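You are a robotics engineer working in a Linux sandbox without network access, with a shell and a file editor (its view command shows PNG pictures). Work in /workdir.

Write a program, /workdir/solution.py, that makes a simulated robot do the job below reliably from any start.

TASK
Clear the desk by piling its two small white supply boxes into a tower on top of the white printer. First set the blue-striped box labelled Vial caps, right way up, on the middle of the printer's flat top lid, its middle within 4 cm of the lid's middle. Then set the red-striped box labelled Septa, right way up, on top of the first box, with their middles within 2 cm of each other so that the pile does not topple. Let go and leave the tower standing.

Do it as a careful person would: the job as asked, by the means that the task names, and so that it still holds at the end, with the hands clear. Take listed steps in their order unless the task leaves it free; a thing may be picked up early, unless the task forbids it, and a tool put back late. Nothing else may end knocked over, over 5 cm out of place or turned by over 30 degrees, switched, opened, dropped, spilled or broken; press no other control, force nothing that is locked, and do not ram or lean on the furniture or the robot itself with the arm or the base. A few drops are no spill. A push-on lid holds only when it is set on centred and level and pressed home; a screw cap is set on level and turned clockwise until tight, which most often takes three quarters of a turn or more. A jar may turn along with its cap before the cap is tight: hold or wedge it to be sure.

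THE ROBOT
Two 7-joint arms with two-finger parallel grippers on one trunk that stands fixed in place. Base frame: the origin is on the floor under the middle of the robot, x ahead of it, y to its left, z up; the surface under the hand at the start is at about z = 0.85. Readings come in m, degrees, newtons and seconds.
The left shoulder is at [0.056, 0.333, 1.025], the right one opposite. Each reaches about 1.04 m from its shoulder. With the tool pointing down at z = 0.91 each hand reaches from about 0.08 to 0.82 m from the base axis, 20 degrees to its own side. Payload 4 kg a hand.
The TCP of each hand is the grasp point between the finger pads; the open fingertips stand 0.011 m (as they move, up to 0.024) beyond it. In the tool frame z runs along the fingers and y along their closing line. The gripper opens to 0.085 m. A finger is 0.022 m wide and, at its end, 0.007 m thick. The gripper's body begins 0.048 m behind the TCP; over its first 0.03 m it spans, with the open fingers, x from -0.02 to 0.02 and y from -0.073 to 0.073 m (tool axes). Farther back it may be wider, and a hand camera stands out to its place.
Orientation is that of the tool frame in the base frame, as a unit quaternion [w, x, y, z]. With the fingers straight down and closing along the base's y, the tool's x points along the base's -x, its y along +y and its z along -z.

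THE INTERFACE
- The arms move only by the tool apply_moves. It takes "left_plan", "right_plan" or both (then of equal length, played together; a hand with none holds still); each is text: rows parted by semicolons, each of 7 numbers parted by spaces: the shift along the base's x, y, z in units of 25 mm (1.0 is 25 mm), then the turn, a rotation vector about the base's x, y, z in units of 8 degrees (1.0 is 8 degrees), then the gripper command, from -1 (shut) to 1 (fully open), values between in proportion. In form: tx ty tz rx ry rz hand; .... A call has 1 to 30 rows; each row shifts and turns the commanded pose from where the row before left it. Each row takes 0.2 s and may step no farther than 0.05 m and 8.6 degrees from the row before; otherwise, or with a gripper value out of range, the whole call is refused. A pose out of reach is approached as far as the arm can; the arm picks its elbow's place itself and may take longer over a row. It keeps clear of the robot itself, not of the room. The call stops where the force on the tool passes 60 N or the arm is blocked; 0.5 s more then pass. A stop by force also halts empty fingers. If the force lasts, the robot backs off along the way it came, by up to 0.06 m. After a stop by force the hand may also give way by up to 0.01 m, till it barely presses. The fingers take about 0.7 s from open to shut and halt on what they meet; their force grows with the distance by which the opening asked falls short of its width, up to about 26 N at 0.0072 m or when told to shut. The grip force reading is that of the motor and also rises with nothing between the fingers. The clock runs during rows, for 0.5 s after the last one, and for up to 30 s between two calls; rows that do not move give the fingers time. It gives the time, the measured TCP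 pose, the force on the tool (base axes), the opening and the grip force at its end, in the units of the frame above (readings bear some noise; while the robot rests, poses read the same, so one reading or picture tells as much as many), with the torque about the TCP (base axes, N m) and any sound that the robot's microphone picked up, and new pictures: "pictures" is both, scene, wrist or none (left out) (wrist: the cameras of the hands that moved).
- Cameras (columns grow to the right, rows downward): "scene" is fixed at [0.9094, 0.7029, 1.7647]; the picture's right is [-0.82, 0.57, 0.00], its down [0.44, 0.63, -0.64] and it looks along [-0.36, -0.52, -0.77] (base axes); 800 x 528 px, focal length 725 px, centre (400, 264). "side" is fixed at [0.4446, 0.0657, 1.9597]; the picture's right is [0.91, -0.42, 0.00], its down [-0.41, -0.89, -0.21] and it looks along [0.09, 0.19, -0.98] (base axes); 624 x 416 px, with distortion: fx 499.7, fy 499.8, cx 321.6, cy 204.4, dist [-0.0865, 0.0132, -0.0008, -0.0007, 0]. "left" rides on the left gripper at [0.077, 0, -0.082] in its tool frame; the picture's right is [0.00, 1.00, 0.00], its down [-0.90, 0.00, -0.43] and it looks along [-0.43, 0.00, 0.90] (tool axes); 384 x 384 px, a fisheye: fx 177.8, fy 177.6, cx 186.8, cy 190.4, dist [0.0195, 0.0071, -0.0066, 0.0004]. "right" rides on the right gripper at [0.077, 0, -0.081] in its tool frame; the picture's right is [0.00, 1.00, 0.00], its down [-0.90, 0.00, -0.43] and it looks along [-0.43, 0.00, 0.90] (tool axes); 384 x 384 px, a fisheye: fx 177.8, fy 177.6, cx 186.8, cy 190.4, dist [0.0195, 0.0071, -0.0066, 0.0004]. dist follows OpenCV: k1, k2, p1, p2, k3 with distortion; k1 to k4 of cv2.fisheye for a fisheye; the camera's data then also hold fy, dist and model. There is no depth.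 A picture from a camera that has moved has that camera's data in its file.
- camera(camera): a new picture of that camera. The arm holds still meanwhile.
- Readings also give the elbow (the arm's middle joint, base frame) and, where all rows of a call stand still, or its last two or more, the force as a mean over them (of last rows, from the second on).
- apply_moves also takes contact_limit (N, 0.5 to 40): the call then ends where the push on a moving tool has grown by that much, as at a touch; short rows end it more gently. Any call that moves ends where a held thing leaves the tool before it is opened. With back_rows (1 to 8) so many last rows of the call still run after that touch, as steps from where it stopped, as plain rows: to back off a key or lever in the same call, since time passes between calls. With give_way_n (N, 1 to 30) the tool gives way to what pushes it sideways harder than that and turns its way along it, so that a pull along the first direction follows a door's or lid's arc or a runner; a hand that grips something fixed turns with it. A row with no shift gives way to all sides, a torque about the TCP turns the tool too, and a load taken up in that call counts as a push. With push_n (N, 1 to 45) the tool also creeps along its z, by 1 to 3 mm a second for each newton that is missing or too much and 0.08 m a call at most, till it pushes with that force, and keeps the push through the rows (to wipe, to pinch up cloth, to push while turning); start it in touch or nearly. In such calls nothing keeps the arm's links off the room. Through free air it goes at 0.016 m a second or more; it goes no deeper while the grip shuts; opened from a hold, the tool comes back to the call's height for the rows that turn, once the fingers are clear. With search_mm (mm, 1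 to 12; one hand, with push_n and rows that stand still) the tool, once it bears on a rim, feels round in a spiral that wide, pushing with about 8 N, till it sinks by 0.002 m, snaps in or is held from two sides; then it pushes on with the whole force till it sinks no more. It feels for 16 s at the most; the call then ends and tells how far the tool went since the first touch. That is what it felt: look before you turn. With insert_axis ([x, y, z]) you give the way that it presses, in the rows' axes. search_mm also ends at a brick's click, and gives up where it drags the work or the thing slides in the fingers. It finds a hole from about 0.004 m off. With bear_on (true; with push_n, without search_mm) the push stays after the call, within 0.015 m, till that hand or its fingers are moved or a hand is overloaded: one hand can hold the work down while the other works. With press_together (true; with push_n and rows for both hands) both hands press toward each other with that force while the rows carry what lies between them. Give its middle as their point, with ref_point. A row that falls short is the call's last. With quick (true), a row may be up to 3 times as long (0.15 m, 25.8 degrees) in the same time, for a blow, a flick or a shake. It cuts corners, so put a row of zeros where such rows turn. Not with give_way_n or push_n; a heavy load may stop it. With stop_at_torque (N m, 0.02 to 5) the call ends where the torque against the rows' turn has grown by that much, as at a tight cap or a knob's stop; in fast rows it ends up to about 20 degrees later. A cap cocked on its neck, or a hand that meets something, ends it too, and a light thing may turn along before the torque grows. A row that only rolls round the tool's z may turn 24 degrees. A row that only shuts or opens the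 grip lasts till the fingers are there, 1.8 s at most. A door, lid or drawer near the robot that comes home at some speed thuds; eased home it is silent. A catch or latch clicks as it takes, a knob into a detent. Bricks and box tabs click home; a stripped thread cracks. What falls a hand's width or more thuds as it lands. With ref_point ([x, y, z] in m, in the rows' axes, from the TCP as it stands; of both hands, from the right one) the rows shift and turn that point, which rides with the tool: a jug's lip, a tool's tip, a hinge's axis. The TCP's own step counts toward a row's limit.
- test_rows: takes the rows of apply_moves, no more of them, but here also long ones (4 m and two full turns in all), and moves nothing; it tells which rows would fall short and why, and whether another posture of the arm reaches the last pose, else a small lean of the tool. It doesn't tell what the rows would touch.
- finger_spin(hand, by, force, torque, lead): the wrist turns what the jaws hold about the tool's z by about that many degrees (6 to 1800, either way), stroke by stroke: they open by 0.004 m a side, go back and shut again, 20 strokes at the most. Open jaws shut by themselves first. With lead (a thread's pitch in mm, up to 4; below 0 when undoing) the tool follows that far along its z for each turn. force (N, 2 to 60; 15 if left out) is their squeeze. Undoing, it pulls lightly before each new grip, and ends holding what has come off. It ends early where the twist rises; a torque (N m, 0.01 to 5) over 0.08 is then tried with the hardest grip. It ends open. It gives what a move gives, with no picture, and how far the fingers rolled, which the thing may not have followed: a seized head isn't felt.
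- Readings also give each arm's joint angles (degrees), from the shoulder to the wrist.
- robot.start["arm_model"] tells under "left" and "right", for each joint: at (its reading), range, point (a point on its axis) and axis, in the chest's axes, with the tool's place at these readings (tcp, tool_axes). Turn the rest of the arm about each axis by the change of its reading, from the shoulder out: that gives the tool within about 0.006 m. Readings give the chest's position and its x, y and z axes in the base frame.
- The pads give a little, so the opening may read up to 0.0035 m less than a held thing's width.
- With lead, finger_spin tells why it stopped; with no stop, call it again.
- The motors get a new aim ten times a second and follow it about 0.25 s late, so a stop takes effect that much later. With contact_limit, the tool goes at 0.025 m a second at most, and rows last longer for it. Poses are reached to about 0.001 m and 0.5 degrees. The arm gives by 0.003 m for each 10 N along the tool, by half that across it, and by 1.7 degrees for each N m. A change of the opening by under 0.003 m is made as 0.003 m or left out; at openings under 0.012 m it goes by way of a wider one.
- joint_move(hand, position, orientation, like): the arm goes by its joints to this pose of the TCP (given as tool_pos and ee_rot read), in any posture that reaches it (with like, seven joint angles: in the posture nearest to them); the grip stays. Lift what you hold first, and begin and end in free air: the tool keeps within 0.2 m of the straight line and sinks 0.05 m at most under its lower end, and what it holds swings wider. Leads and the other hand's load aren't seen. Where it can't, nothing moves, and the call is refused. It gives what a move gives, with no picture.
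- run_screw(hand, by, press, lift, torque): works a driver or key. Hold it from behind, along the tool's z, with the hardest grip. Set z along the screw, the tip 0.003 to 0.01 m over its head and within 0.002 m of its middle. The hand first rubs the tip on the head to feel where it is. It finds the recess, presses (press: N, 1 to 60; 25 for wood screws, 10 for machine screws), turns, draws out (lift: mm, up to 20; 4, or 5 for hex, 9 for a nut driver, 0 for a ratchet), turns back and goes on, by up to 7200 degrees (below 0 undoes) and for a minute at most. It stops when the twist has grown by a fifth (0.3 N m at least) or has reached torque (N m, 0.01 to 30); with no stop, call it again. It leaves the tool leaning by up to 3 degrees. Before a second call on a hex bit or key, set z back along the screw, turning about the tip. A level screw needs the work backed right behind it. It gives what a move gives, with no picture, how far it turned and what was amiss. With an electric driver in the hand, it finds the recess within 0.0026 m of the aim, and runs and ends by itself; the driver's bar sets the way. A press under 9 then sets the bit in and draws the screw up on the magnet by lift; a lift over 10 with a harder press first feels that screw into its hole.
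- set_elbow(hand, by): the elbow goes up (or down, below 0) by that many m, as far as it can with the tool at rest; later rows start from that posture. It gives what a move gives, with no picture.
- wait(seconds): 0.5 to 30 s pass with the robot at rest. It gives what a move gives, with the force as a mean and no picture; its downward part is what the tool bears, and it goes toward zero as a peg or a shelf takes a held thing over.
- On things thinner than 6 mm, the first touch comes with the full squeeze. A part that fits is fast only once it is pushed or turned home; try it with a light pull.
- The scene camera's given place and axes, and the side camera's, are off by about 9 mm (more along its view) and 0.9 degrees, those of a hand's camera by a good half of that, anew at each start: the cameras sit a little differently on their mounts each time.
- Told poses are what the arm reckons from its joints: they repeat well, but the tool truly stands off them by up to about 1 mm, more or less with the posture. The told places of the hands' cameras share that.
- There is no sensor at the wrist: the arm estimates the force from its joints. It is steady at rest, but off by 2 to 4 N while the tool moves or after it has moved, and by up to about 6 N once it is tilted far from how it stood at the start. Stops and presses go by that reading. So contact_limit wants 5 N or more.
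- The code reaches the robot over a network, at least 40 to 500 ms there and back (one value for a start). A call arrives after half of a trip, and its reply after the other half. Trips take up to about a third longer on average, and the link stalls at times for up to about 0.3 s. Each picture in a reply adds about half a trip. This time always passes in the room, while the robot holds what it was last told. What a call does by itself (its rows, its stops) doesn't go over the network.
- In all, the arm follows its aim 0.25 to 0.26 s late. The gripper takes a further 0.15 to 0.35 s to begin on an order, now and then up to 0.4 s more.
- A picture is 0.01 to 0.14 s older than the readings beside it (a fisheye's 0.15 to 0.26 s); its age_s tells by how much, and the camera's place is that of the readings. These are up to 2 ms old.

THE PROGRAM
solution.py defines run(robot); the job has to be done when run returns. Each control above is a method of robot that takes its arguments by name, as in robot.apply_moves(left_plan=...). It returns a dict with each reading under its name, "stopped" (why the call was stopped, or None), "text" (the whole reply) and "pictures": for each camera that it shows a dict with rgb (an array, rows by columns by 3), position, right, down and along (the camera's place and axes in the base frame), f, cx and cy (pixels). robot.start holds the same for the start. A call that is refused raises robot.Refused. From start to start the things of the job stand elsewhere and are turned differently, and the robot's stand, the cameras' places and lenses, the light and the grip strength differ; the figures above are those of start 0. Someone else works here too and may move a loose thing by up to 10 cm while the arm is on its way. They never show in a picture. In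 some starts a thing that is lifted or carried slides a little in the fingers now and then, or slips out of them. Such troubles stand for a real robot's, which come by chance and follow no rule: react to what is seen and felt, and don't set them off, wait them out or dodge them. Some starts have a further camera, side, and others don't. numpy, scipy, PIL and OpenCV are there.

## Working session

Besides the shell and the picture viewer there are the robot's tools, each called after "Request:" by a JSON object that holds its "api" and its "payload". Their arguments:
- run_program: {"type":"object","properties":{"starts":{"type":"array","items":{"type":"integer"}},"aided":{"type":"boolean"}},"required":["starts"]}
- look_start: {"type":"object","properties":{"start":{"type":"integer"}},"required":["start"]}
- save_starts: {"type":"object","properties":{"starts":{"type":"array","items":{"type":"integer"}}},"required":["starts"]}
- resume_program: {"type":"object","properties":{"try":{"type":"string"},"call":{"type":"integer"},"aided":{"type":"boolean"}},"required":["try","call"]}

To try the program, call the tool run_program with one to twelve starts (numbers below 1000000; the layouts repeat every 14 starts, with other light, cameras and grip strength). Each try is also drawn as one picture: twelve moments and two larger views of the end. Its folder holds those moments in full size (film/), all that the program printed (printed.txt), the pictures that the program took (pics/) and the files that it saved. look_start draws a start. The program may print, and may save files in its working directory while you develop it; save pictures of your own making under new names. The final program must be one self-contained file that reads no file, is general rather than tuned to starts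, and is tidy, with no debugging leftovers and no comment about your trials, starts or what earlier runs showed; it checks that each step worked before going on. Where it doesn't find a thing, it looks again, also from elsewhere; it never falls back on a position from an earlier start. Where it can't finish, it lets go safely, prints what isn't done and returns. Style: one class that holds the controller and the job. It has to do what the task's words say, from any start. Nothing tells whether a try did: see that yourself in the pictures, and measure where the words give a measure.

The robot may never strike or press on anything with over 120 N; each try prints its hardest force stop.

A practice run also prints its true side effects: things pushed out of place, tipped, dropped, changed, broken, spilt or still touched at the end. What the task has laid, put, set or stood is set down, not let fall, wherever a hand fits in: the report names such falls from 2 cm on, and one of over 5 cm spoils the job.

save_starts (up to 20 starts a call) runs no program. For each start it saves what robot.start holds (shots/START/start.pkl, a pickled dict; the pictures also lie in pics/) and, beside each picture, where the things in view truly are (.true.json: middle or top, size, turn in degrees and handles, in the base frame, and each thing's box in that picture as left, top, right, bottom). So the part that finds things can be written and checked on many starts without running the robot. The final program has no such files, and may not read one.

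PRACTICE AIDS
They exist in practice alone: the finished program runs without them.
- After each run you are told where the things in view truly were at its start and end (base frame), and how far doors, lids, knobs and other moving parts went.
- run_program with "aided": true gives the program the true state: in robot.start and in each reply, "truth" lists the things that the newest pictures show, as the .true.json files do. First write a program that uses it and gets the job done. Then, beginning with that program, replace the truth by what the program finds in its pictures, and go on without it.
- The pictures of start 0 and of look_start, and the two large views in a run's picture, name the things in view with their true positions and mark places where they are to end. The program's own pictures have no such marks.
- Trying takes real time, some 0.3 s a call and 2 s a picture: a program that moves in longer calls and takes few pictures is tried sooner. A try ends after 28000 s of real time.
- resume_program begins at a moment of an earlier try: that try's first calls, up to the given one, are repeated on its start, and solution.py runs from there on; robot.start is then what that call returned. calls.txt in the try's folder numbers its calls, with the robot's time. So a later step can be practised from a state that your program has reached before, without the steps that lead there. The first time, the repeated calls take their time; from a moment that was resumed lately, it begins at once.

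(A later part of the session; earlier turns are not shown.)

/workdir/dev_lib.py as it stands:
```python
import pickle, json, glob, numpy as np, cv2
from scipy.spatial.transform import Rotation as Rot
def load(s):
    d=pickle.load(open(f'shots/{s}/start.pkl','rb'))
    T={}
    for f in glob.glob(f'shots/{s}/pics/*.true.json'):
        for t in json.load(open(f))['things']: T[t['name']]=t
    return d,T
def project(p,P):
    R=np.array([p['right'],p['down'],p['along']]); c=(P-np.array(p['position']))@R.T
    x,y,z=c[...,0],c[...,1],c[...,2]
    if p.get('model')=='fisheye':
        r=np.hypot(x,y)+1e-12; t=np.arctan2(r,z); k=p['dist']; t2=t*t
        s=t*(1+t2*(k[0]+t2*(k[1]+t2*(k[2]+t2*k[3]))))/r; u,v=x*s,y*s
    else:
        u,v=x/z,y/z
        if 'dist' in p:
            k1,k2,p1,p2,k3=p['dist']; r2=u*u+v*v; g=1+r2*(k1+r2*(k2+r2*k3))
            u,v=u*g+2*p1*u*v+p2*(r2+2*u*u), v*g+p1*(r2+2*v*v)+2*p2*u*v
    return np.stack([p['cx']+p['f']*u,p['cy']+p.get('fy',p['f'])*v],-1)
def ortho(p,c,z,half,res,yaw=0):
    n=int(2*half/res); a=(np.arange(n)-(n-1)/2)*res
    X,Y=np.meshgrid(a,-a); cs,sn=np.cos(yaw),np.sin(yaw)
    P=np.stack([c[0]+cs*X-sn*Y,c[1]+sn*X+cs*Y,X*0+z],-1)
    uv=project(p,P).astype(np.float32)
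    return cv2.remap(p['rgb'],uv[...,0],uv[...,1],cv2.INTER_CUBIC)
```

View /workdir/view/t1.png

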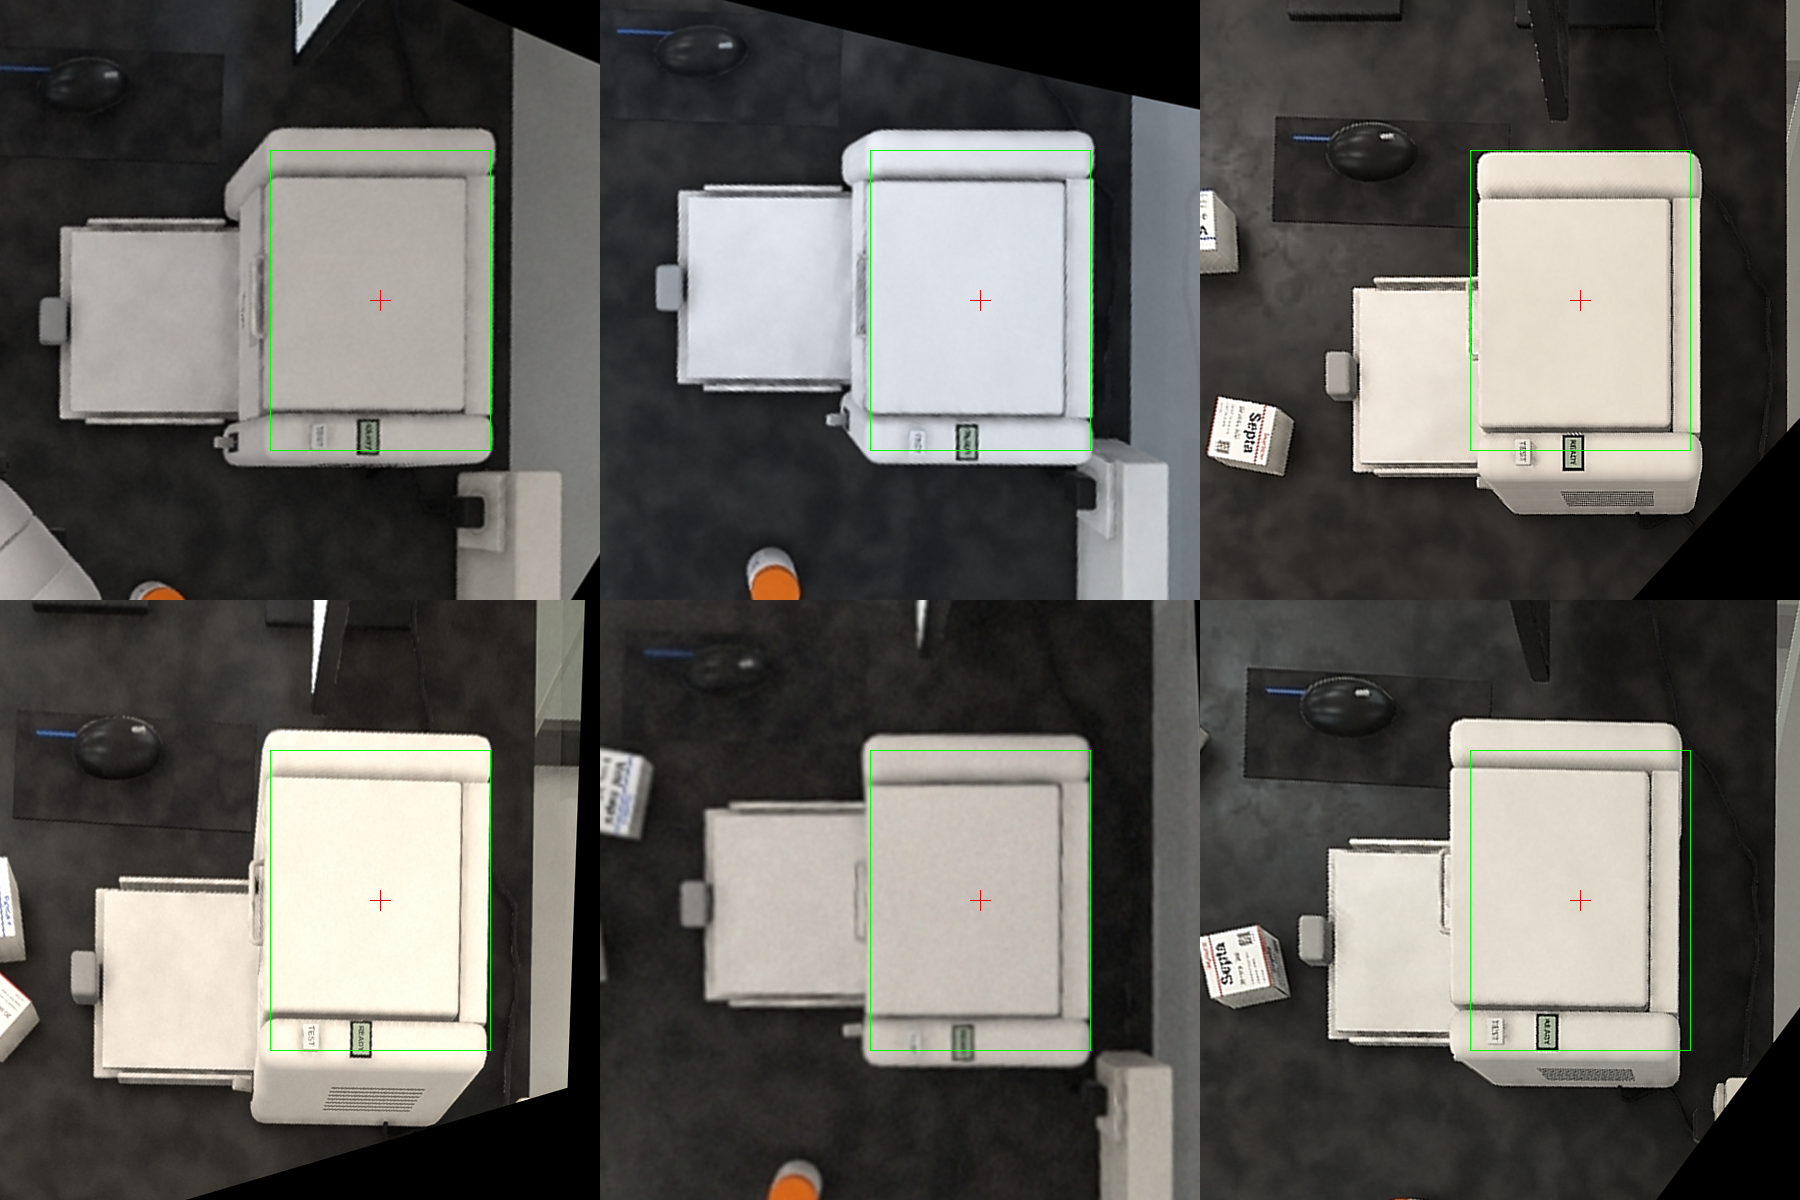

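View /workdir/view/t2.png

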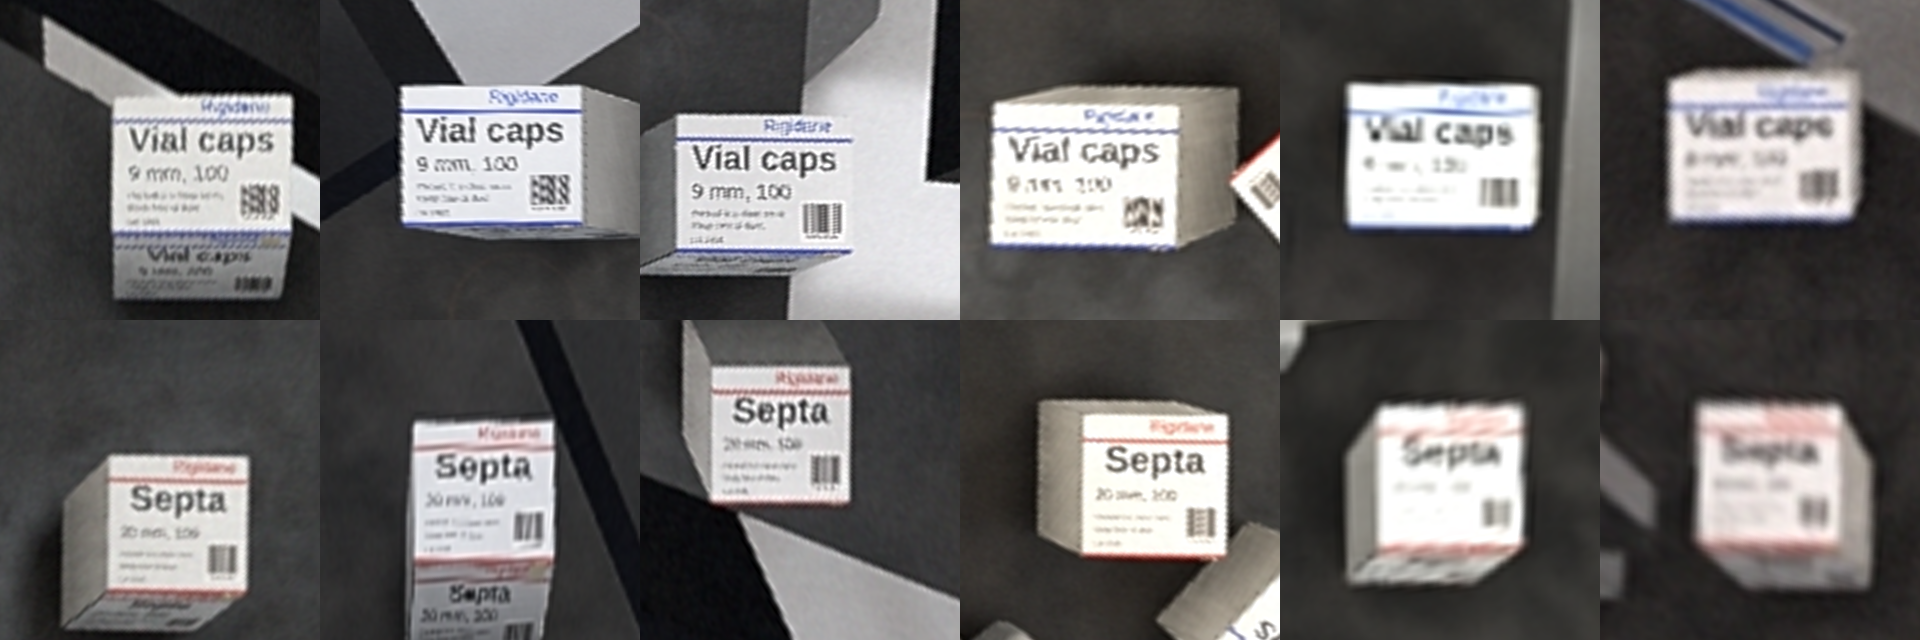

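```bash
cd /workdir; cat > dev_kin.py <<'E'
import numpy as np
from scipy.spatial.transform import Rotation as Rot
def rot(a,t):
    K=np.array([[0,-a[2],a[1]],[a[2],0,-a[0]],[-a[1],a[0],0]])
    return np.eye(3)+np.sin(t)*K+(1-np.cos(t))*K@K
class Arm:
    def __init__(s,start,hand):
        m=start['arm_model'][hand]; s.q0=np.radians(m['at']); s.lim=np.radians(m['range'])
        C=np.array(start['chest axes']).T; o=np.array(start['chest position'])
        s.p=np.array(m['point'])@C.T+o; s.a=np.array(m['axis'])@C.T; s.a/=np.linalg.norm(s.a,axis=1)[:,None]
        s.t=C@np.array(m['tcp'])+o; s.R=C@np.array(m['tool_axes']).T
    def fk(s,q):
        R=np.eye(3); t=np.zeros(3); P=[];A=[]
        for i in range(7):
            P.append(R@s.p[i]+t); A.append(R@s.a[i])
            r=rot(s.a[i],q[i]-s.q0[i]); t=t+R@(s.p[i]-r@s.p[i]); R=R@r
        return R@s.t+t,R@s.R,np.array(P),np.array(A)
def tool(head,tilt):
    h=np.array([np.cos(head),np.sin(head),0]); up=np.array([0,0,1.])
    z=np.sin(tilt)*h-np.cos(tilt)*up; x=np.cos(tilt)*h+np.sin(tilt)*up
    return np.stack([x,np.cross(z,x),z],1)
E
cat > t1.py <<'E'
from dev_lib import *
from dev_kin import *
np.set_printoptions(precision=4,suppress=True)
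d,T=load(0); A=Arm(d,'left')
t,R,P,ax=A.fk(np.zeros(7)); print(t,R,P,ax,sep='\n')
for s in range(1,20):
    e,_=load(s); t,R,P,ax=A.fk(np.radians(e['left_joint angles'])); print(e['left_joint angles'],t-e['left_tool_pos'],e['left_elbow'], e['right_joint angles'])
for s in range(20):
    e,_=load(s); p=e['pictures']['left']; q=e['left_ee_rot']; R=Rot.from_quat(q,scalar_first=True).as_matrix()
    print(s,R.T@(p['position']-e['left_tool_pos']),R.T@p['along'],p['f'],p['cx'],p['cy'],p.get('model'),p['rgb'].shape)
E
python3 t1.py
cat > solution.py <<'E'
import numpy as np, pickle
from scipy.spatial.transform import Rotation as Rot
def tool(head,tilt):
    head,tilt=np.radians([head,tilt])
    h=np.array([np.cos(head),np.sin(head),0]); up=np.array([0,0,1.])
    z=np.sin(tilt)*h-np.cos(tilt)*up; x=np.cos(tilt)*h+np.sin(tilt)*up
    return np.stack([x,np.cross(z,x),z],1)
def run(robot):
    st={'r':robot.start}; log=[robot.start]
    def pose(h='left'):
        r=st['r']; return np.array(r[h+'_tool_pos']),Rot.from_quat(r[h+'_ee_rot'],scalar_first=True).as_matrix()
    def rows(p,R,g,h='left'):
        p0,R0=pose(h); d=np.array(p)-p0; w=Rot.from_matrix(R@R0.T).as_rotvec(degrees=True)
        n=int(max(1,np.ceil(np.linalg.norm(d)/0.035),np.ceil(np.linalg.norm(w)/7)))
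        return ';'.join([' '.join(f'{v:.4f}' for v in [*(d/n/0.025),*(w/n/8),g])]*n)
    def go(p,R,g=1,h='left',pic='none'):
        pl=rows(p,R,g,h)
        t=robot.test_rows(**{h+'_plan':pl}); print('TEST',{k:v for k,v in t.items() if k not in('pictures','truth')})
        st['r']=r=robot.apply_moves(**{h+'_plan':pl},pictures=pic); log.append(r)
        print('MOVE',p,r['stopped'],r[h+'_tool_pos'],r[h+'_joint angles'],r[h+'_elbow'],r['clock'],r[h+'_force'])
    print(robot.start.keys(), dir(robot))
    go([0.35,-0.3,1.22],tool(180,0),h='right')
    print(st['r']['text'])
    go([0.42,0.35,1.15],tool(180,0),pic='wrist')
    go([0.42,0.35,1.15],tool(90,0),pic='wrist')
    go([0.50,0.30,1.2],tool(0,0),pic='both')
    go([0.62,0.28,1.28],tool(0,30),pic='both')
    go([0.72,0.262,1.2],tool(0,55),pic='both')
    go([0.85,0.262,1.12],tool(0,55),pic='both')
    for x in [0.9,0.93,0.96,0.99]:
        t=robot.test_rows(left_plan=rows([x,0.262,1.12],tool(0,55),1)); print(x,t['text'])
    go([0.55,0.3,1.2],tool(0,55),pic='both')
    go([0.45,0.35,1.1],tool(90,55),pic='both')
    go([0.42,0.35,1.0],tool(150,55),pic='both')
    go([0.45,0.35,1.1],tool(90,55))
    go([0.55,0.3,1.2],tool(0,55))
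    go([0.45,0.35,1.1],tool(-90,55),pic='both')
    go([0.42,0.35,1.0],tool(-150,55),pic='both')
    r=robot.camera(camera='side'); print(r.keys(), r['text'])
    pickle.dump(log,open('log.pkl','wb'))
E
```

```text
[0.06   0.3288 2.0695]
[[-1.     -0.0003  0.0001]
 [ 0.0003 -1.     -0.0002]
 [ 0.0001 -0.0002  1.    ]]
[[0.06   0.3301 0.8964]
 [0.06   0.3354 1.0248]
 [0.0599 0.3418 1.2352]
 [0.06   0.3355 1.4455]
 [0.06   0.3291 1.654 ]
 [0.0599 0.3289 1.76  ]
 [0.06   0.3287 1.9275]]
[[ 0.      0.     -1.    ]
 [ 0.0003  1.      0.    ]
 [ 0.0001 -0.      1.    ]
 [ 0.0003  1.      0.0001]
 [ 0.     -0.0001  1.    ]
 [ 0.0003  1.      0.0001]
 [ 0.0001 -0.0002  1.    ]]
[5.0, 0.4, 18.1, 80.1, -0.1, 99.5, -166.9] [0.0001 0.0001 0.0001] [0.0659, 0.335, 1.4462] [51.4, 30.5, 0.6, 34.7, -0.3, 114.8, 128.9]
[-74.2, -16.7, -33.7, 80.7, -10.0, 113.1, -142.4] [-0.0002 -0.     -0.0002] [0.0199, 0.212, 1.427] [52.3, 27.0, 4.6, 45.0, -2.2, 108.2, 131.2]
[-11.1, 0.2, 3.1, 80.4, 0.0, 99.6, -165.8] [-0.0005  0.0004  0.    ] [0.0609, 0.3363, 1.446] [43.2, 39.3, -0.3, 23.0, 0.2, 117.5, 136.7]
[98.3, -21.5, 59.6, 75.5, 20.4, 114.5, 148.2] [0.0004 0.     0.0001] [0.09, 0.4769, 1.418] [51.0, 27.5, 1.3, 44.1, -0.7, 108.4, 130.0]
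[64.2, 16.5, 99.9, 78.9, -16.8, 103.4, -147.9] [-0.0001  0.0002  0.0004] [0.1261, 0.2221, 1.4259] [43.2, 39.5, -0.4, 22.7, 0.2, 117.5, 136.5]
[-52.5, -10.1, -32.4, 77.1, -5.8, 111.4, -161.6] [ 0.      0.0001 -0.0003] [0.0081, 0.2721, 1.4382] [42.7, 38.6, 0.8, 24.1, -0.5, 117.2, 137.6]
[-14.4, 0.1, 0.0, 80.5, 0.0, 99.5, -165.7] [ 0.     -0.0002 -0.0002] [0.06, 0.3351, 1.4459] [41.4, 36.2, 0.2, 28.6, -0.2, 115.2, 138.6]
[-56.6, -4.8, -26.8, 84.4, -2.2, 99.9, -150.5] [-0.0002 -0.0002 -0.0001] [0.0339, 0.3019, 1.4441] [52.8, 29.5, 2.5, 40.7, -1.4, 109.8, 129.0]
[-108.7, -9.9, -69.9, 82.2, -9.4, 101.0, -142.7] [0.0002 0.0003 0.0002] [0.0761, 0.2529, 1.4379] [40.6, 34.2, 1.0, 32.5, -0.6, 113.3, 140.0]
[-23.4, -1.6, -5.0, 82.0, -0.2, 99.6, -161.5] [-0.0002 -0.0003  0.0002] [0.047, 0.33, 1.4449] [40.6, 34.2, 1.0, 32.3, -0.6, 113.4, 139.9]
[-63.9, -13.8, -33.0, 79.6, -8.0, 111.8, -151.4] [-0.0003  0.0008 -0.    ] [0.0091, 0.24, 1.433] [51.9, 30.0, -0.5, 39.7, 0.3, 110.2, 127.7]
[-12.2, 0.0, 2.2, 80.4, 0.0, 99.5, -165.6] [0.0002 0.0001 0.0004] [0.0589, 0.335, 1.4459] [41.8, 36.7, 0.3, 27.7, -0.2, 115.5, 138.4]
[-19.8, -2.0, -0.7, 82.5, -0.1, 99.6, -161.0] [0.     0.0003 0.    ] [0.0439, 0.3299, 1.4448] [40.8, 35.2, 0.0, 30.6, 0.0, 114.2, 139.1]
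[-120.5, -12.1, -84.4, 79.1, -12.4, 101.7, -146.3] [0.0003 0.0002 0.0002] [0.0982, 0.2429, 1.4349] [52.2, 26.9, 4.7, 45.1, -2.2, 108.1, 131.2]
[-10.2, 1.8, 24.4, 78.8, -0.7, 99.6, -145.6] [-0.0003  0.0004 -0.0001] [0.074, 0.339, 1.4451] [44.5, 39.5, 4.1, 22.5, -3.0, 117.5, 137.2]
[-0.5, 0.8, 12.2, 79.7, -0.2, 99.5, -167.3] [ 0.0003  0.0001 -0.0002] [0.0671, 0.3359, 1.4462] [52.0, 26.5, 4.7, 45.6, -2.2, 107.9, 131.5]
[-73.5, -14.1, -42.5, 78.3, -10.2, 111.9, -151.9] [ 0.0003 -0.0001  0.0004] [0.0231, 0.229, 1.4321] [48.4, 25.5, 4.0, 37.9, -2.0, 116.5, 134.3]
[-12.6, 0.0, 2.0, 80.5, 0.0, 99.5, -165.5] [-0.0001  0.0003  0.0001] [0.059, 0.3351, 1.4459] [46.9, 22.9, 3.0, 43.2, -1.3, 113.9, 135.3]
[-94.4, -19.4, -49.7, 75.5, -16.4, 116.3, -140.9] [-0.0002 -0.0004  0.0002] [0.063, 0.1861, 1.4201] [42.9, 39.1, -0.3, 23.4, 0.3, 117.4, 136.9]
0 [ 0.077  -0.0003 -0.0809] [-0.4303  0.0004  0.9027] 177.8 186.8 190.4 fisheye (384, 384, 3)
1 [ 0.0769  0.0002 -0.0813] [-0.4301 -0.0006  0.9028] 177.8 186.8 190.4 fisheye (384, 384, 3)
2 [ 0.0772  0.0002 -0.0806] [-0.4308  0.0004  0.9024] 177.8 186.8 190.4 fisheye (384, 384, 3)
3 [ 0.077  -0.0002 -0.0809] [-0.432   0.0016  0.9019] 177.8 186.8 190.4 fisheye (384, 384, 3)
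4 [ 0.0768  0.     -0.0813] [-0.431  -0.0019  0.9023] 177.8 186.8 190.4 fisheye (384, 384, 3)
5 [ 0.0771 -0.0001 -0.0811] [-0.4318  0.0005  0.902 ] 177.8 186.8 190.4 fisheye (384, 384, 3)
6 [ 0.077   0.0002 -0.0812] [-0.4302 -0.0015  0.9027] 177.8 186.8 190.4 fisheye (384, 384, 3)
7 [ 0.077  -0.0001 -0.0811] [-0.4294 -0.0013  0.903 ] 177.8 186.8 190.4 fisheye (384, 384, 3)
8 [ 0.0769 -0.0002 -0.0811] [-0.4315  0.0012  0.9021] 177.8 186.8 190.4 fisheye (384, 384, 3)
9 [ 0.077   0.     -0.0812] [-0.43   -0.0003  0.9028] 177.8 186.8 190.4 fisheye (384, 384, 3)
10 [ 0.0771 -0.0001 -0.0809] [-0.4296  0.001   0.903 ] 177.8 186.8 190.4 fisheye (384, 384, 3)
11 [ 0.0771  0.0002 -0.0811] [-0.4307  0.0004  0.9025] 177.8 186.8 190.4 fisheye (384, 384, 3)
12 [ 0.0767  0.     -0.0811] [-0.4313 -0.0006  0.9022] 177.8 186.8 190.4 fisheye (384, 384, 3)
13 [ 0.0766  0.     -0.0814] [-0.4298 -0.0012  0.9029] 177.8 186.8 190.4 fisheye (384, 384, 3)
14 [ 0.0769  0.     -0.081 ] [-0.4314 -0.0011  0.9022] 177.8 186.8 190.4 fisheye (384, 384, 3)
15 [ 0.077  -0.0001 -0.0812] [-0.4303 -0.001   0.9027] 177.8 186.8 190.4 fisheye (384, 384, 3)
16 [ 0.077   0.0005 -0.0812] [-0.4317  0.0009  0.902 ] 177.8 186.8 190.4 fisheye (384, 384, 3)
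17 [ 0.0766  0.0005 -0.0813] [-0.4288  0.0003  0.9035] 177.8 186.8 190.4 fisheye (384, 384, 3)
18 [ 0.077  -0.0003 -0.0814] [-0.4317 -0.0002  0.902 ] 177.8 186.8 190.4 fisheye (384, 384, 3)
19 [ 0.077  -0.     -0.0814] [-0.4302  0.0009  0.9027] 177.8 186.8 190.4 fisheye (384, 384, 3)
```

Request:
{"api": "run_program", "payload": {"starts": [4], "aided": true}}

```text
start 4: the program ran to its end; ended at 42 s after 33 calls; force stops 0; side effects: none; picture: runs/002_start4/film.png
truly, at the start (base frame, m): vial cap box middle [0.543, 0.391, 0.875], turned -101.0 degrees; printer top top [0.955, 0.262, 1.028], turned -90.0 degrees; septa box middle [0.491, 0.202, 0.872], turned -83.0 degrees
truly, at the end (base frame, m): vial cap box middle [0.543, 0.391, 0.875], turned -101.0 degrees; printer top top [0.955, 0.262, 1.028], turned -90.0 degrees; septa box middle [0.491, 0.202, 0.872], turned -83.0 degrees; computer mouse middle [0.675, 0.537, 0.872], turned -85.0 degrees; mouse mat middle [0.695, 0.52, 0.851], turned -92.0 degrees; instrument bench seventh top drawer middle [0.595, 0.148, 0.69], slid to 0.0 (shut 0.0, open 0.38); paper stack middle [0.81, 0.262, 0.861], turned -90.0 degrees
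truly, parts that move: instrument bench seventh top drawer slides from 0 (shut) to 380 (open) mm: 0 at the start, 0 to 0 on the way, 0 at the end
 the arm reaches the last pose)'}
MOVE [0.45, 0.35, 1.1] None [0.4207, 0.3445, 1.1459] [128.2, -48.9, 58.8, 83.4, 47.6, 117.4, 175.4] [0.2599, 0.571, 1.306] 24.3 [0.4, 0.4, 0.4]
TEST {'stopped': None, 'text': 'left hand would fall short: row 2, 4, 6, 8, 9 (row 2: joint 6, 7 at its end (1 is at the shoulder); short by 0.007 m and 3.0 degrees; another posture of the arm reaches the last pose)', 'left hand would fall short': 'row 2, 4, 6, 8, 9 (row 2: joint 6, 7 at its end (1 is at the shoulder); short by 0.007 m and 3.0 degrees; another posture of the arm reaches the last pose)'}
MOVE [0.42, 0.35, 1.0] None [0.4193, 0.3449, 1.1203] [132.6, -46.1, 71.0, 82.7, 44.9, 117.6, 175.7] [0.2688, 0.5429, 1.321] 26.9 [0.6, 0.4, -0.5]
TEST {'stopped': None, 'text': 'left hand would fall short: row 1, 2, 3, 4, 5, 6, 7, 8, 9 (row 1: joint 6, 7 at its end (1 is at the shoulder); short by 0.004 m and 7.0 degrees; another posture of the arm reaches the last pose)', 'left hand would fall short': 'row 1, 2, 3, 4, 5, 6, 7, 8, 9 (row 1: joint 6, 7 at its end (1 is at the shoulder); short by 0.004 m and 7.0 degrees; another posture of the arm reaches the last pose)'}
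MOVE [0.45, 0.35, 1.1] None [0.4199, 0.3443, 1.1193] [132.6, -46.2, 71.1, 82.8, 44.9, 117.4, 175.5] [0.2699, 0.5438, 1.321] 29.2 [1.1, 0.6, -0.3]
TEST {'stopped': None, 'text': 'left hand would fall short: row 1, 2, 3, 4, 5, 6, 7, 8, 9, 10, 11, 12, 13, 14, 15, 16, 17, 18, 19, 20 (row 1: joint 6, 7 at its end (1 is at the shoulder); short by 0.008 m and 6.0 degrees; another posture of the arm reaches the last pose)', 'left hand would fall short': 'row 1, 2, 3, 4, 5, 6, 7, 8, 9, 10, 11, 12, 13, 14, 15, 16, 17, 18, 19, 20 (row 1: joint 6, 7 at its end (1 is at the shoulder); short by 0.008 m and 6.0 degrees; another posture of the arm reaches the last pose)'}
MOVE [0.55, 0.3, 1.2] None [0.4191, 0.3436, 1.1191] [132.9, -45.9, 71.0, 83.3, 45.2, 117.3, 175.6] [0.27, 0.5421, 1.3222] 31.0 [-0.5, 1.7, 0.3]
TEST {'stopped': None, 'text': 'every row is in reach', 'every row is in reach': ''}
MOVE [0.45, 0.35, 1.1] None [0.4508, 0.3502, 1.1008] [103.9, -43.5, 108.3, 88.1, -13.5, 84.5, 99.4] [0.142, 0.604, 1.3341] 36.9 [-0.6, 1.0, -0.2]
TEST {'stopped': None, 'text': 'every row is in reach', 'every row is in reach': ''}
MOVE [0.42, 0.35, 1.0] None [0.4203, 0.3506, 0.9995] [137.6, -62.8, 114.0, 67.9, 13.3, 117.6, 126.1] [0.3439, 0.57, 1.2219] 40.6 [0.4, 2.1, -1.7]
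dict_keys(['stopped', 'text', 'taken', 'truth', 'pictures']) taken
```

```bash
cd /workdir; cut -c1-420 runs/002_start4/printed.txt; ls runs/002_start4 runs/002_start4/pics; cat runs/002_start4/calls.txt | cut -c1-150 | head
```

```text
dict_keys(['stopped', 'text', 'clock', 'left_tool_pos', 'left_ee_rot', 'left_force', 'left_ft_torque', 'left_width', 'left_grasp_force', 'left_joint angles', 'left_elbow', 'right_tool_pos', 'right_ee_rot', 'right_force', 'right_ft_torque', 'right_width', 'right_grasp_force', 'right_joint angles', 'right_elbow', 'chest position', 'chest axes', 'truth', 'pictures', 'arm_model']) ['Refused', '__class__', '__delattr__', 
TEST {'stopped': None, 'text': 'every row is in reach', 'every row is in reach': ''}
MOVE [0.35, -0.3, 1.22] None [0.3488, -0.3004, 1.2199] [20.0, -2.2, 13.8, 76.6, 0.3, 105.5, 173.9] [0.048, -0.34, 1.445] 3.6 [-0.6, 1.5, 2.1]
clock: 3.6
left_tool_pos: [0.3283, 0.3211, 1.2405]
left_ee_rot: [-0.001, 0.001, 1.0, 0.001]
left_force: [-0.5, 0.9, -0.1]
left_ft_torque: [-0.02, -0.14, -0.09]
left_width: 0.0851
left_grasp_force: 0.0
left_joint angles: [98.3, -21.5, 59.6, 75.5, 20.4, 114.5, 148.2]
left_elbow: [0.09, 0.4769, 1.418]
right_tool_pos: [0.3488, -0.3004, 1.2199]
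right_ee_rot: [0.0, 0.0, 1.0, 0.002]
right_force: [-0.6, 1.5, 2.1]
right_ft_torque: [-0.3, 0.02, -0.09]
right_width: 0.0851
right_grasp_force: 0.1
right_joint angles: [20.0, -2.2, 13.8, 76.6, 0.3, 105.5, 173.9]
right_elbow: [0.048, -0.34, 1.445]
right joints allow a turn about the tool's z of: [350.0, 0.0]
chest position: [0.0001, 0.0, 1.0248]
chest axes: [[1.0, 0.0, 0.0], [0.0, 1.0, 0.0], [0.0, 0.0, 1.0]]
TEST {'stopped': None, 'text': 'every row is in reach', 'every row is in reach': ''}
MOVE [0.42, 0.35, 1.15] None [0.42, 0.3499, 1.1494] [115.2, -28.1, 82.7, 82.0, 28.2, 100.8, 152.2] [0.152, 0.499, 1.3989] 5.8 [-0.5, 0.6, 1.0]
TEST {'stopped': None, 'text': 'left hand would fall short: row 8, 9, 10, 11, 12, 13 (row 8: joint 6, 7 at its end (1 is at the shoulder); short by 0.002 m and 7.0 degrees; another posture of the arm reaches the last pose)', 'left hand would fall short': 'row 8, 9, 10, 11, 12, 13 (row 8: joint 6, 7 at its end (1 is at the shoulder); short by 0.002 m and 7.0 degrees; another posture of the arm reaches the last pose)'}
MOVE [0.42, 0.35, 1.15] None [0.4197, 0.3489, 1.1484] [127.3, -48.5, 59.5, 82.4, 46.7, 117.5, 175.6] [0.256, 0.5719, 1.308] 9.2 [-1.1, 0.9, 1.0]
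TEST {'stopped': None, 'text': 'left hand would fall short: row 1, 2, 3, 4, 5, 6, 7, 8, 9, 10, 11, 12, 13, 14, 15, 16, 17, 18, 19 (row 1: joint 6, 7 at its end (1 is at the shoulder); short by 0.006 m and 7.0 degrees; another posture of the arm reaches the last pose)', 'left hand would fall short': 'row 1, 2, 3, 4, 5, 6, 7, 8, 9, 10, 11, 12, 13, 14, 15, 16, 17, 18, 19 (row 1: joint 6, 7 at its end (1 is at the should
MOVE [0.5, 0.3, 1.2] None [0.4187, 0.3487, 1.1485] [127.3, -48.4, 59.5, 82.5, 46.5, 117.4, 175.5] [0.2551, 0.5719, 1.309] 11.2 [-1.4, 0.8, 0.8]
TEST {'stopped': None, 'text': 'left hand would fall short: row 1, 2, 3, 4, 5, 6, 7, 8, 9, 10, 11, 12, 13, 14, 15, 16, 17, 18, 19, 20 (row 1: joint 6, 7 at its end (1 is at the shoulder); short by 0.012 m and 6.0 degrees; another posture of the arm reaches the last pose)', 'left hand would fall short': 'row 1, 2, 3, 4, 5, 6, 7, 8, 9, 10, 11, 12, 13, 14, 15, 16, 17, 18, 19, 20 (row 1: joint 6, 7 at its end (1 is at th
MOVE [0.62, 0.28, 1.28] None [0.4191, 0.3476, 1.1486] [127.1, -48.5, 59.1, 82.8, 46.6, 117.1, 175.6] [0.255, 0.5731, 1.3081] 13.6 [-1.1, 1.6, 0.8]
TEST {'stopped': None, 'text': 'left hand would fall short: row 1, 2, 3, 4, 5, 6, 7, 8, 9, 10, 11, 12, 13, 14, 15, 16, 17, 18, 19, 20 (row 1: joint 6, 7 at its end (1 is at the shoulder); short by 0.015 m and 7.0 degrees; another posture of the arm reaches the last pose)', 'left hand would fall short': 'row 1, 2, 3, 4, 5, 6, 7, 8, 9, 10, 11, 12, 13, 14, 15, 16, 17, 18, 19, 20 (row 1: joint 6, 7 at its end (1 is at th
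MOVE [0.72, 0.262, 1.2] None [0.42, 0.3463, 1.1481] [127.4, -48.5, 59.2, 82.7, 46.8, 117.1, 175.9] [0.256, 0.5722, 1.3079] 15.8 [-0.8, 1.6, 0.8]
TEST {'stopped': None, 'text': 'left hand would fall short: row 1, 2, 3, 4, 5, 6, 7, 8, 9, 10, 11, 12, 13, 14, 15, 16, 17, 18, 19, 20 (row 1: joint 6, 7 at its end (1 is at the shoulder); short by 0.021 m and 7.0 degrees; another posture of the arm reaches the last pose)', 'left hand would fall short': 'row 1, 2, 3, 4, 5, 6, 7, 8, 9, 10, 11, 12, 13, 14, 15, 16, 17, 18, 19, 20 (row 1: joint 6, 7 at its end (1 is at th
MOVE [0.85, 0.262, 1.12] None [0.4211, 0.346, 1.1469] [127.8, -49.0, 58.6, 83.2, 47.5, 117.3, 175.3] [0.259, 0.573, 1.3049] 18.0 [-0.6, 0.9, 0.1]
0.9 left hand would fall short: row 1, 2, 3, 4, 5, 6, 7, 8, 9, 10, 11, 12, 13, 14, 15, 16, 17, 18, 19, 20 (row 1: joint 6, 7 at its end (1 is at the shoulder); short by 0.023 m and 7.0 degrees; another posture of the arm reaches the last pose)
0.93 left hand would fall short: row 1, 2, 3, 4, 5, 6, 7, 8, 9, 10, 11, 12, 13, 14, 15, 16, 17, 18, 19, 20 (row 1: joint 6, 7 at its end (1 is at the shoulder); short by 0.024 m and 6.0 degrees; another posture of the arm reaches the last pose)
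0.96 left hand would fall short: row 1, 2, 3, 4, 5, 6, 7, 8, 9, 10, 11, 12, 13, 14, 15, 16, 17, 18, 19, 20 (row 1: joint 6, 7 at its end (1 is at the shoulder); short by 0.025 m and 6.0 degrees; another posture of the arm reaches the last pose)
0.99 left hand would fall short: row 1, 2, 3, 4, 5, 6, 7, 8, 9, 10, 11, 12, 13, 14, 15, 16, 17, 18, 19, 20 (row 1: joint 6, 7 at its end (1 is at the shoulder); short by 0.027 m and 6.0 degrees; another posture of the arm reaches the last pose)
TEST {'stopped': None, 'text': 'left hand would fall short: row 1, 2, 3, 4, 5, 6, 7, 8, 9, 10, 11, 12, 13, 14, 15, 16, 17, 18, 19, 20 (row 1: joint 6, 7 at its end (1 is at the shoulder); short by 0.007 m and 6.0 degrees; another posture of the arm reaches the last pose)', 'left hand would fall short': 'row 1, 2, 3, 4, 5, 6, 7, 8, 9, 10, 11, 12, 13, 14, 15, 16, 17, 18, 19, 20 (row 1: joint 6, 7 at its end (1 is at th
MOVE [0.55, 0.3, 1.2] None [0.421, 0.346, 1.1469] [128.2, -48.9, 58.8, 83.1, 47.7, 117.6, 175.7] [0.2599, 0.571, 1.306] 22.2 [0.2, 0.5, 0.4]
TEST {'stopped': None, 'text': 'left hand would fall short: row 1, 2, 3, 4, 5, 6, 7, 8, 9, 10 (row 1: joint 6, 7 at its end (1 is at the shoulder); short by 0.005 m and 6.0 degrees; another posture of the arm reaches the last pose)', 'left hand would fall short': 'row 1, 2, 3, 4, 5, 6, 7, 8, 9, 10 (row 1: joint 6, 7 at its end (1 is at the shoulder); short by 0.005 m and 6.0 degrees; another posture of the arm reache
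MOVE [0.45, 0.35, 1.1] None [0.4207, 0.3445, 1.1459] [128.2, -48.9, 58.8, 83.4, 47.6, 117.4, 175.4] [0.2599, 0.571, 1.306] 24.3 [0.4, 0.4, 0.4]
TEST {'stopped': None, 'text': 'left hand would fall short: row 2, 4, 6, 8, 9 (row 2: joint 6, 7 at its end (1 is at the shoulder); short by 0.007 m and 3.0 degrees; another posture of the arm reaches the last pose)', 'left hand would fall short': 'row 2, 4, 6, 8, 9 (row 2: joint 6, 7 at its end (1 is at the shoulder); short by 0.007 m and 3.0 degrees; another posture of the arm reaches the last pose)'}
MOVE [0.42, 0.35, 1.0] None [0.4193, 0.3449, 1.1203] [132.6, -46.1, 71.0, 82.7, 44.9, 117.6, 175.7] [0.2688, 0.5429, 1.321] 26.9 [0.6, 0.4, -0.5]
TEST {'stopped': None, 'text': 'left hand would fall short: row 1, 2, 3, 4, 5, 6, 7, 8, 9 (row 1: joint 6, 7 at its end (1 is at the shoulder); short by 0.004 m and 7.0 degrees; another posture of the arm reaches the last pose)', 'left hand would fall short': 'row 1, 2, 3, 4, 5, 6, 7, 8, 9 (row 1: joint 6, 7 at its end (1 is at the shoulder); short by 0.004 m and 7.0 degrees; another posture of the arm reaches the la
MOVE [0.45, 0.35, 1.1] None [0.4199, 0.3443, 1.1193] [132.6, -46.2, 71.1, 82.8, 44.9, 117.4, 175.5] [0.2699, 0.5438, 1.321] 29.2 [1.1, 0.6, -0.3]
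TEST {'stopped': None, 'text': 'left hand would fall short: row 1, 2, 3, 4, 5, 6, 7, 8, 9, 10, 11, 12, 13, 14, 15, 16, 17, 18, 19, 20 (row 1: joint 6, 7 at its end (1 is at the shoulder); short by 0.008 m and 6.0 degrees; another posture of the arm reaches the last pose)', 'left hand would fall short': 'row 1, 2, 3, 4, 5, 6, 7, 8, 9, 10, 11, 12, 13, 14, 15, 16, 17, 18, 19, 20 (row 1: joint 6, 7 at its end (1 is at th
MOVE [0.55, 0.3, 1.2] None [0.4191, 0.3436, 1.1191] [132.9, -45.9, 71.0, 83.3, 45.2, 117.3, 175.6] [0.27, 0.5421, 1.3222] 31.0 [-0.5, 1.7, 0.3]
TEST {'stopped': None, 'text': 'every row is in reach', 'every row is in reach': ''}
MOVE [0.45, 0.35, 1.1] None [0.4508, 0.3502, 1.1008] [103.9, -43.5, 108.3, 88.1, -13.5, 84.5, 99.4] [0.142, 0.604, 1.3341] 36.9 [-0.6, 1.0, -0.2]
TEST {'stopped': None, 'text': 'every row is in reach', 'every row is in reach': ''}
MOVE [0.42, 0.35, 1.0] None [0.4203, 0.3506, 0.9995] [137.6, -62.8, 114.0, 67.9, 13.3, 117.6, 126.1] [0.3439, 0.57, 1.2219] 40.6 [0.4, 2.1, -1.7]
dict_keys(['stopped', 'text', 'taken', 'truth', 'pictures']) taken
runs/002_start4:
calls.txt
film
film.png
log.pkl
pics
printed.txt
solution.py

runs/002_start4/pics:
000_left.json
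000_left.png
000_right.json
000_right.png
000_scene.json
000_scene.png
000_side.json
000_side.png
004_left.json
004_left.png
007_left.json
007_left.png
009_left.json
009_left.png
009_scene.json
009_scene.png
011_left.json
011_left.png
011_scene.json
011_scene.png
013_left.json
013_left.png
013_scene.json
013_scene.png
015_left.json
015_left.png
015_scene.json
015_scene.png
021_left.json
021_left.png
021_scene.json
021_scene.png
023_left.json
023_left.png
023_scene.json
023_scene.png
025_left.json
025_left.png
025_scene.json
025_scene.png
031_left.json
031_left.png
031_scene.json
031_scene.png
033_left.json
033_left.png
033_scene.json
033_scene.png
034_side.json
034_side.png
1 0.3 s test_rows
2 3.6 s apply_moves
3 4.0 s test_rows
4 5.8 s apply_moves
5 6.6 s test_rows
6 9.2 s apply_moves
7 9.9 s test_rows
8 11.2 s apply_moves
9 12.3 s test_rows
10 13.6 s apply_moves
```

View /workdir/runs/002_start4/film.png

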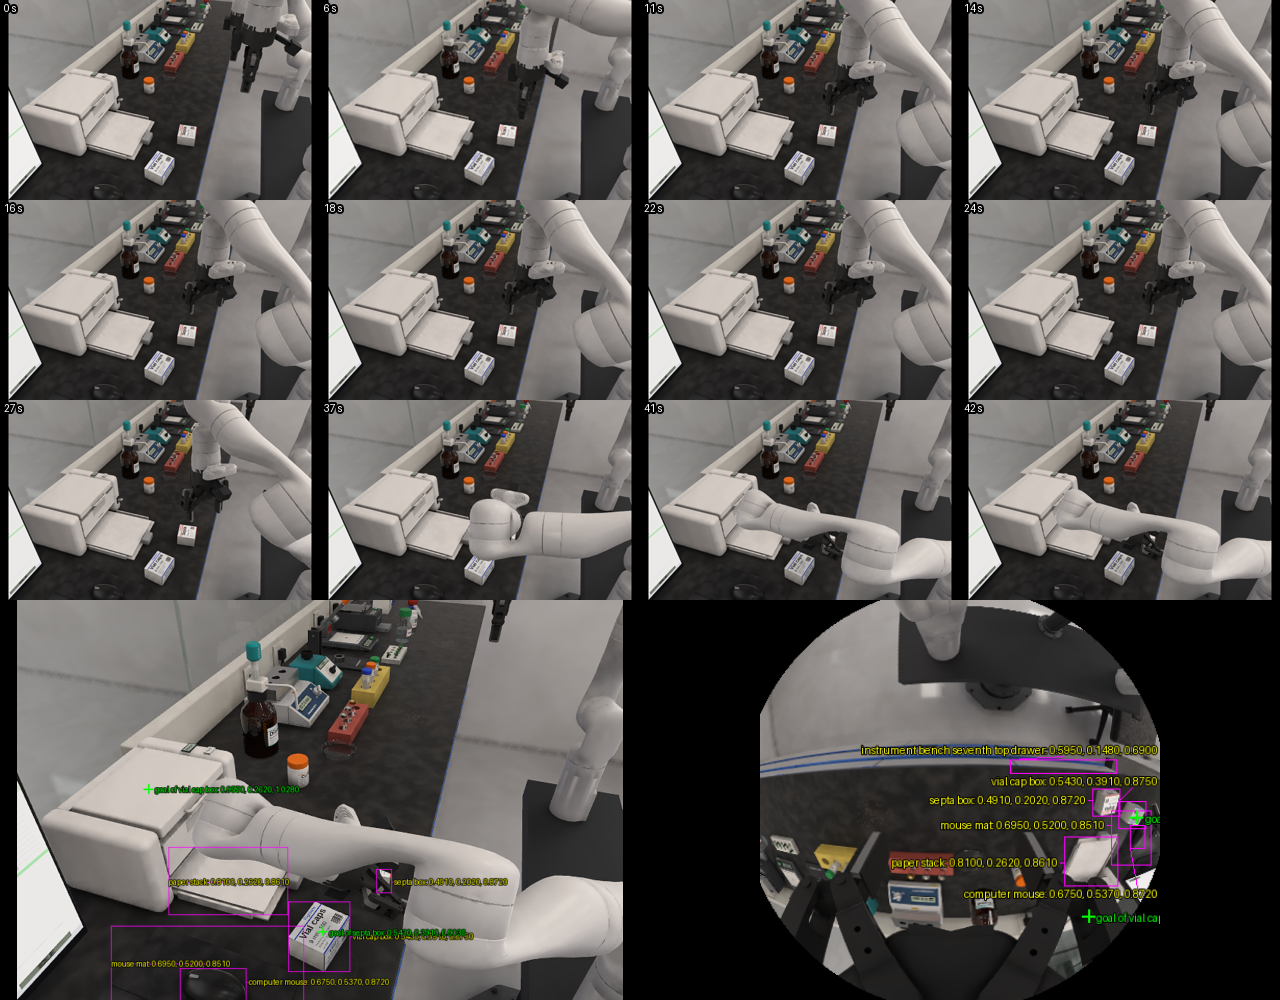

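```bash
cd /workdir; cat >> dev_kin.py <<'E'
def jac(A,q):
    t,R,P,ax=A.fk(q); return t,R,np.vstack([np.cross(ax,t-P).T,ax.T]),P
def follow(A,q,p1,R1,n=30,W=None):
    t0,R0,_,_=A.fk(q); w=Rot.from_matrix(R1@R0.T).as_rotvec(); q=q.copy()
    for i in range(1,n+1):
        p=t0+(p1-t0)*i/n; Rr=Rot.from_rotvec(w*i/n).as_matrix()@R0
        for k in range(4):
            t,R,J,P=jac(A,q); e=np.r_[p-t,Rot.from_matrix(Rr@R.T).as_rotvec()]
            q+=J.T@np.linalg.solve(J@J.T+1e-5*np.eye(6),e)
    return q
E
cat > t1.py <<'E'
from dev_lib import *
from dev_kin import *
np.set_printoptions(precision=1,suppress=True)
L=pickle.load(open('runs/002_start4/log.pkl','rb'))
for h,i in [('right',0),('left',1),('left',13),('left',14)][:]:
    if i+1>=len(L): continue
    A=Arm(L[0],h)
    q=np.radians(L[i][h+'_joint angles']); n=L[i+1]
    print(np.degrees(q),np.degrees(follow(A,q,np.array(n[h+'_tool_pos']),Rot.from_quat(n[h+'_ee_rot'],scalar_first=True).as_matrix())),n[h+'_joint angles'],sep='\n');print()
E
python3 t1.py
```

```text
[ 51.   27.5   1.3  44.1  -0.7 108.4 130. ]
[ 23.3  -2.3  16.9  76.7   0.5 105.5 173.7]
[20.0, -2.2, 13.8, 76.6, 0.3, 105.5, 173.9]

[ 98.3 -21.5  59.6  75.5  20.4 114.5 148.2]
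[115.2 -28.   82.7  82.1  28.2 100.8 152.2]
[115.2, -28.1, 82.7, 82.0, 28.2, 100.8, 152.2]

[103.9 -43.5 108.3  88.1 -13.5  84.5  99.4]
[136.8 -64.7 109.8  68.1  15.1 118.1 123.1]
[137.6, -62.8, 114.0, 67.9, 13.3, 117.6, 126.1]
```

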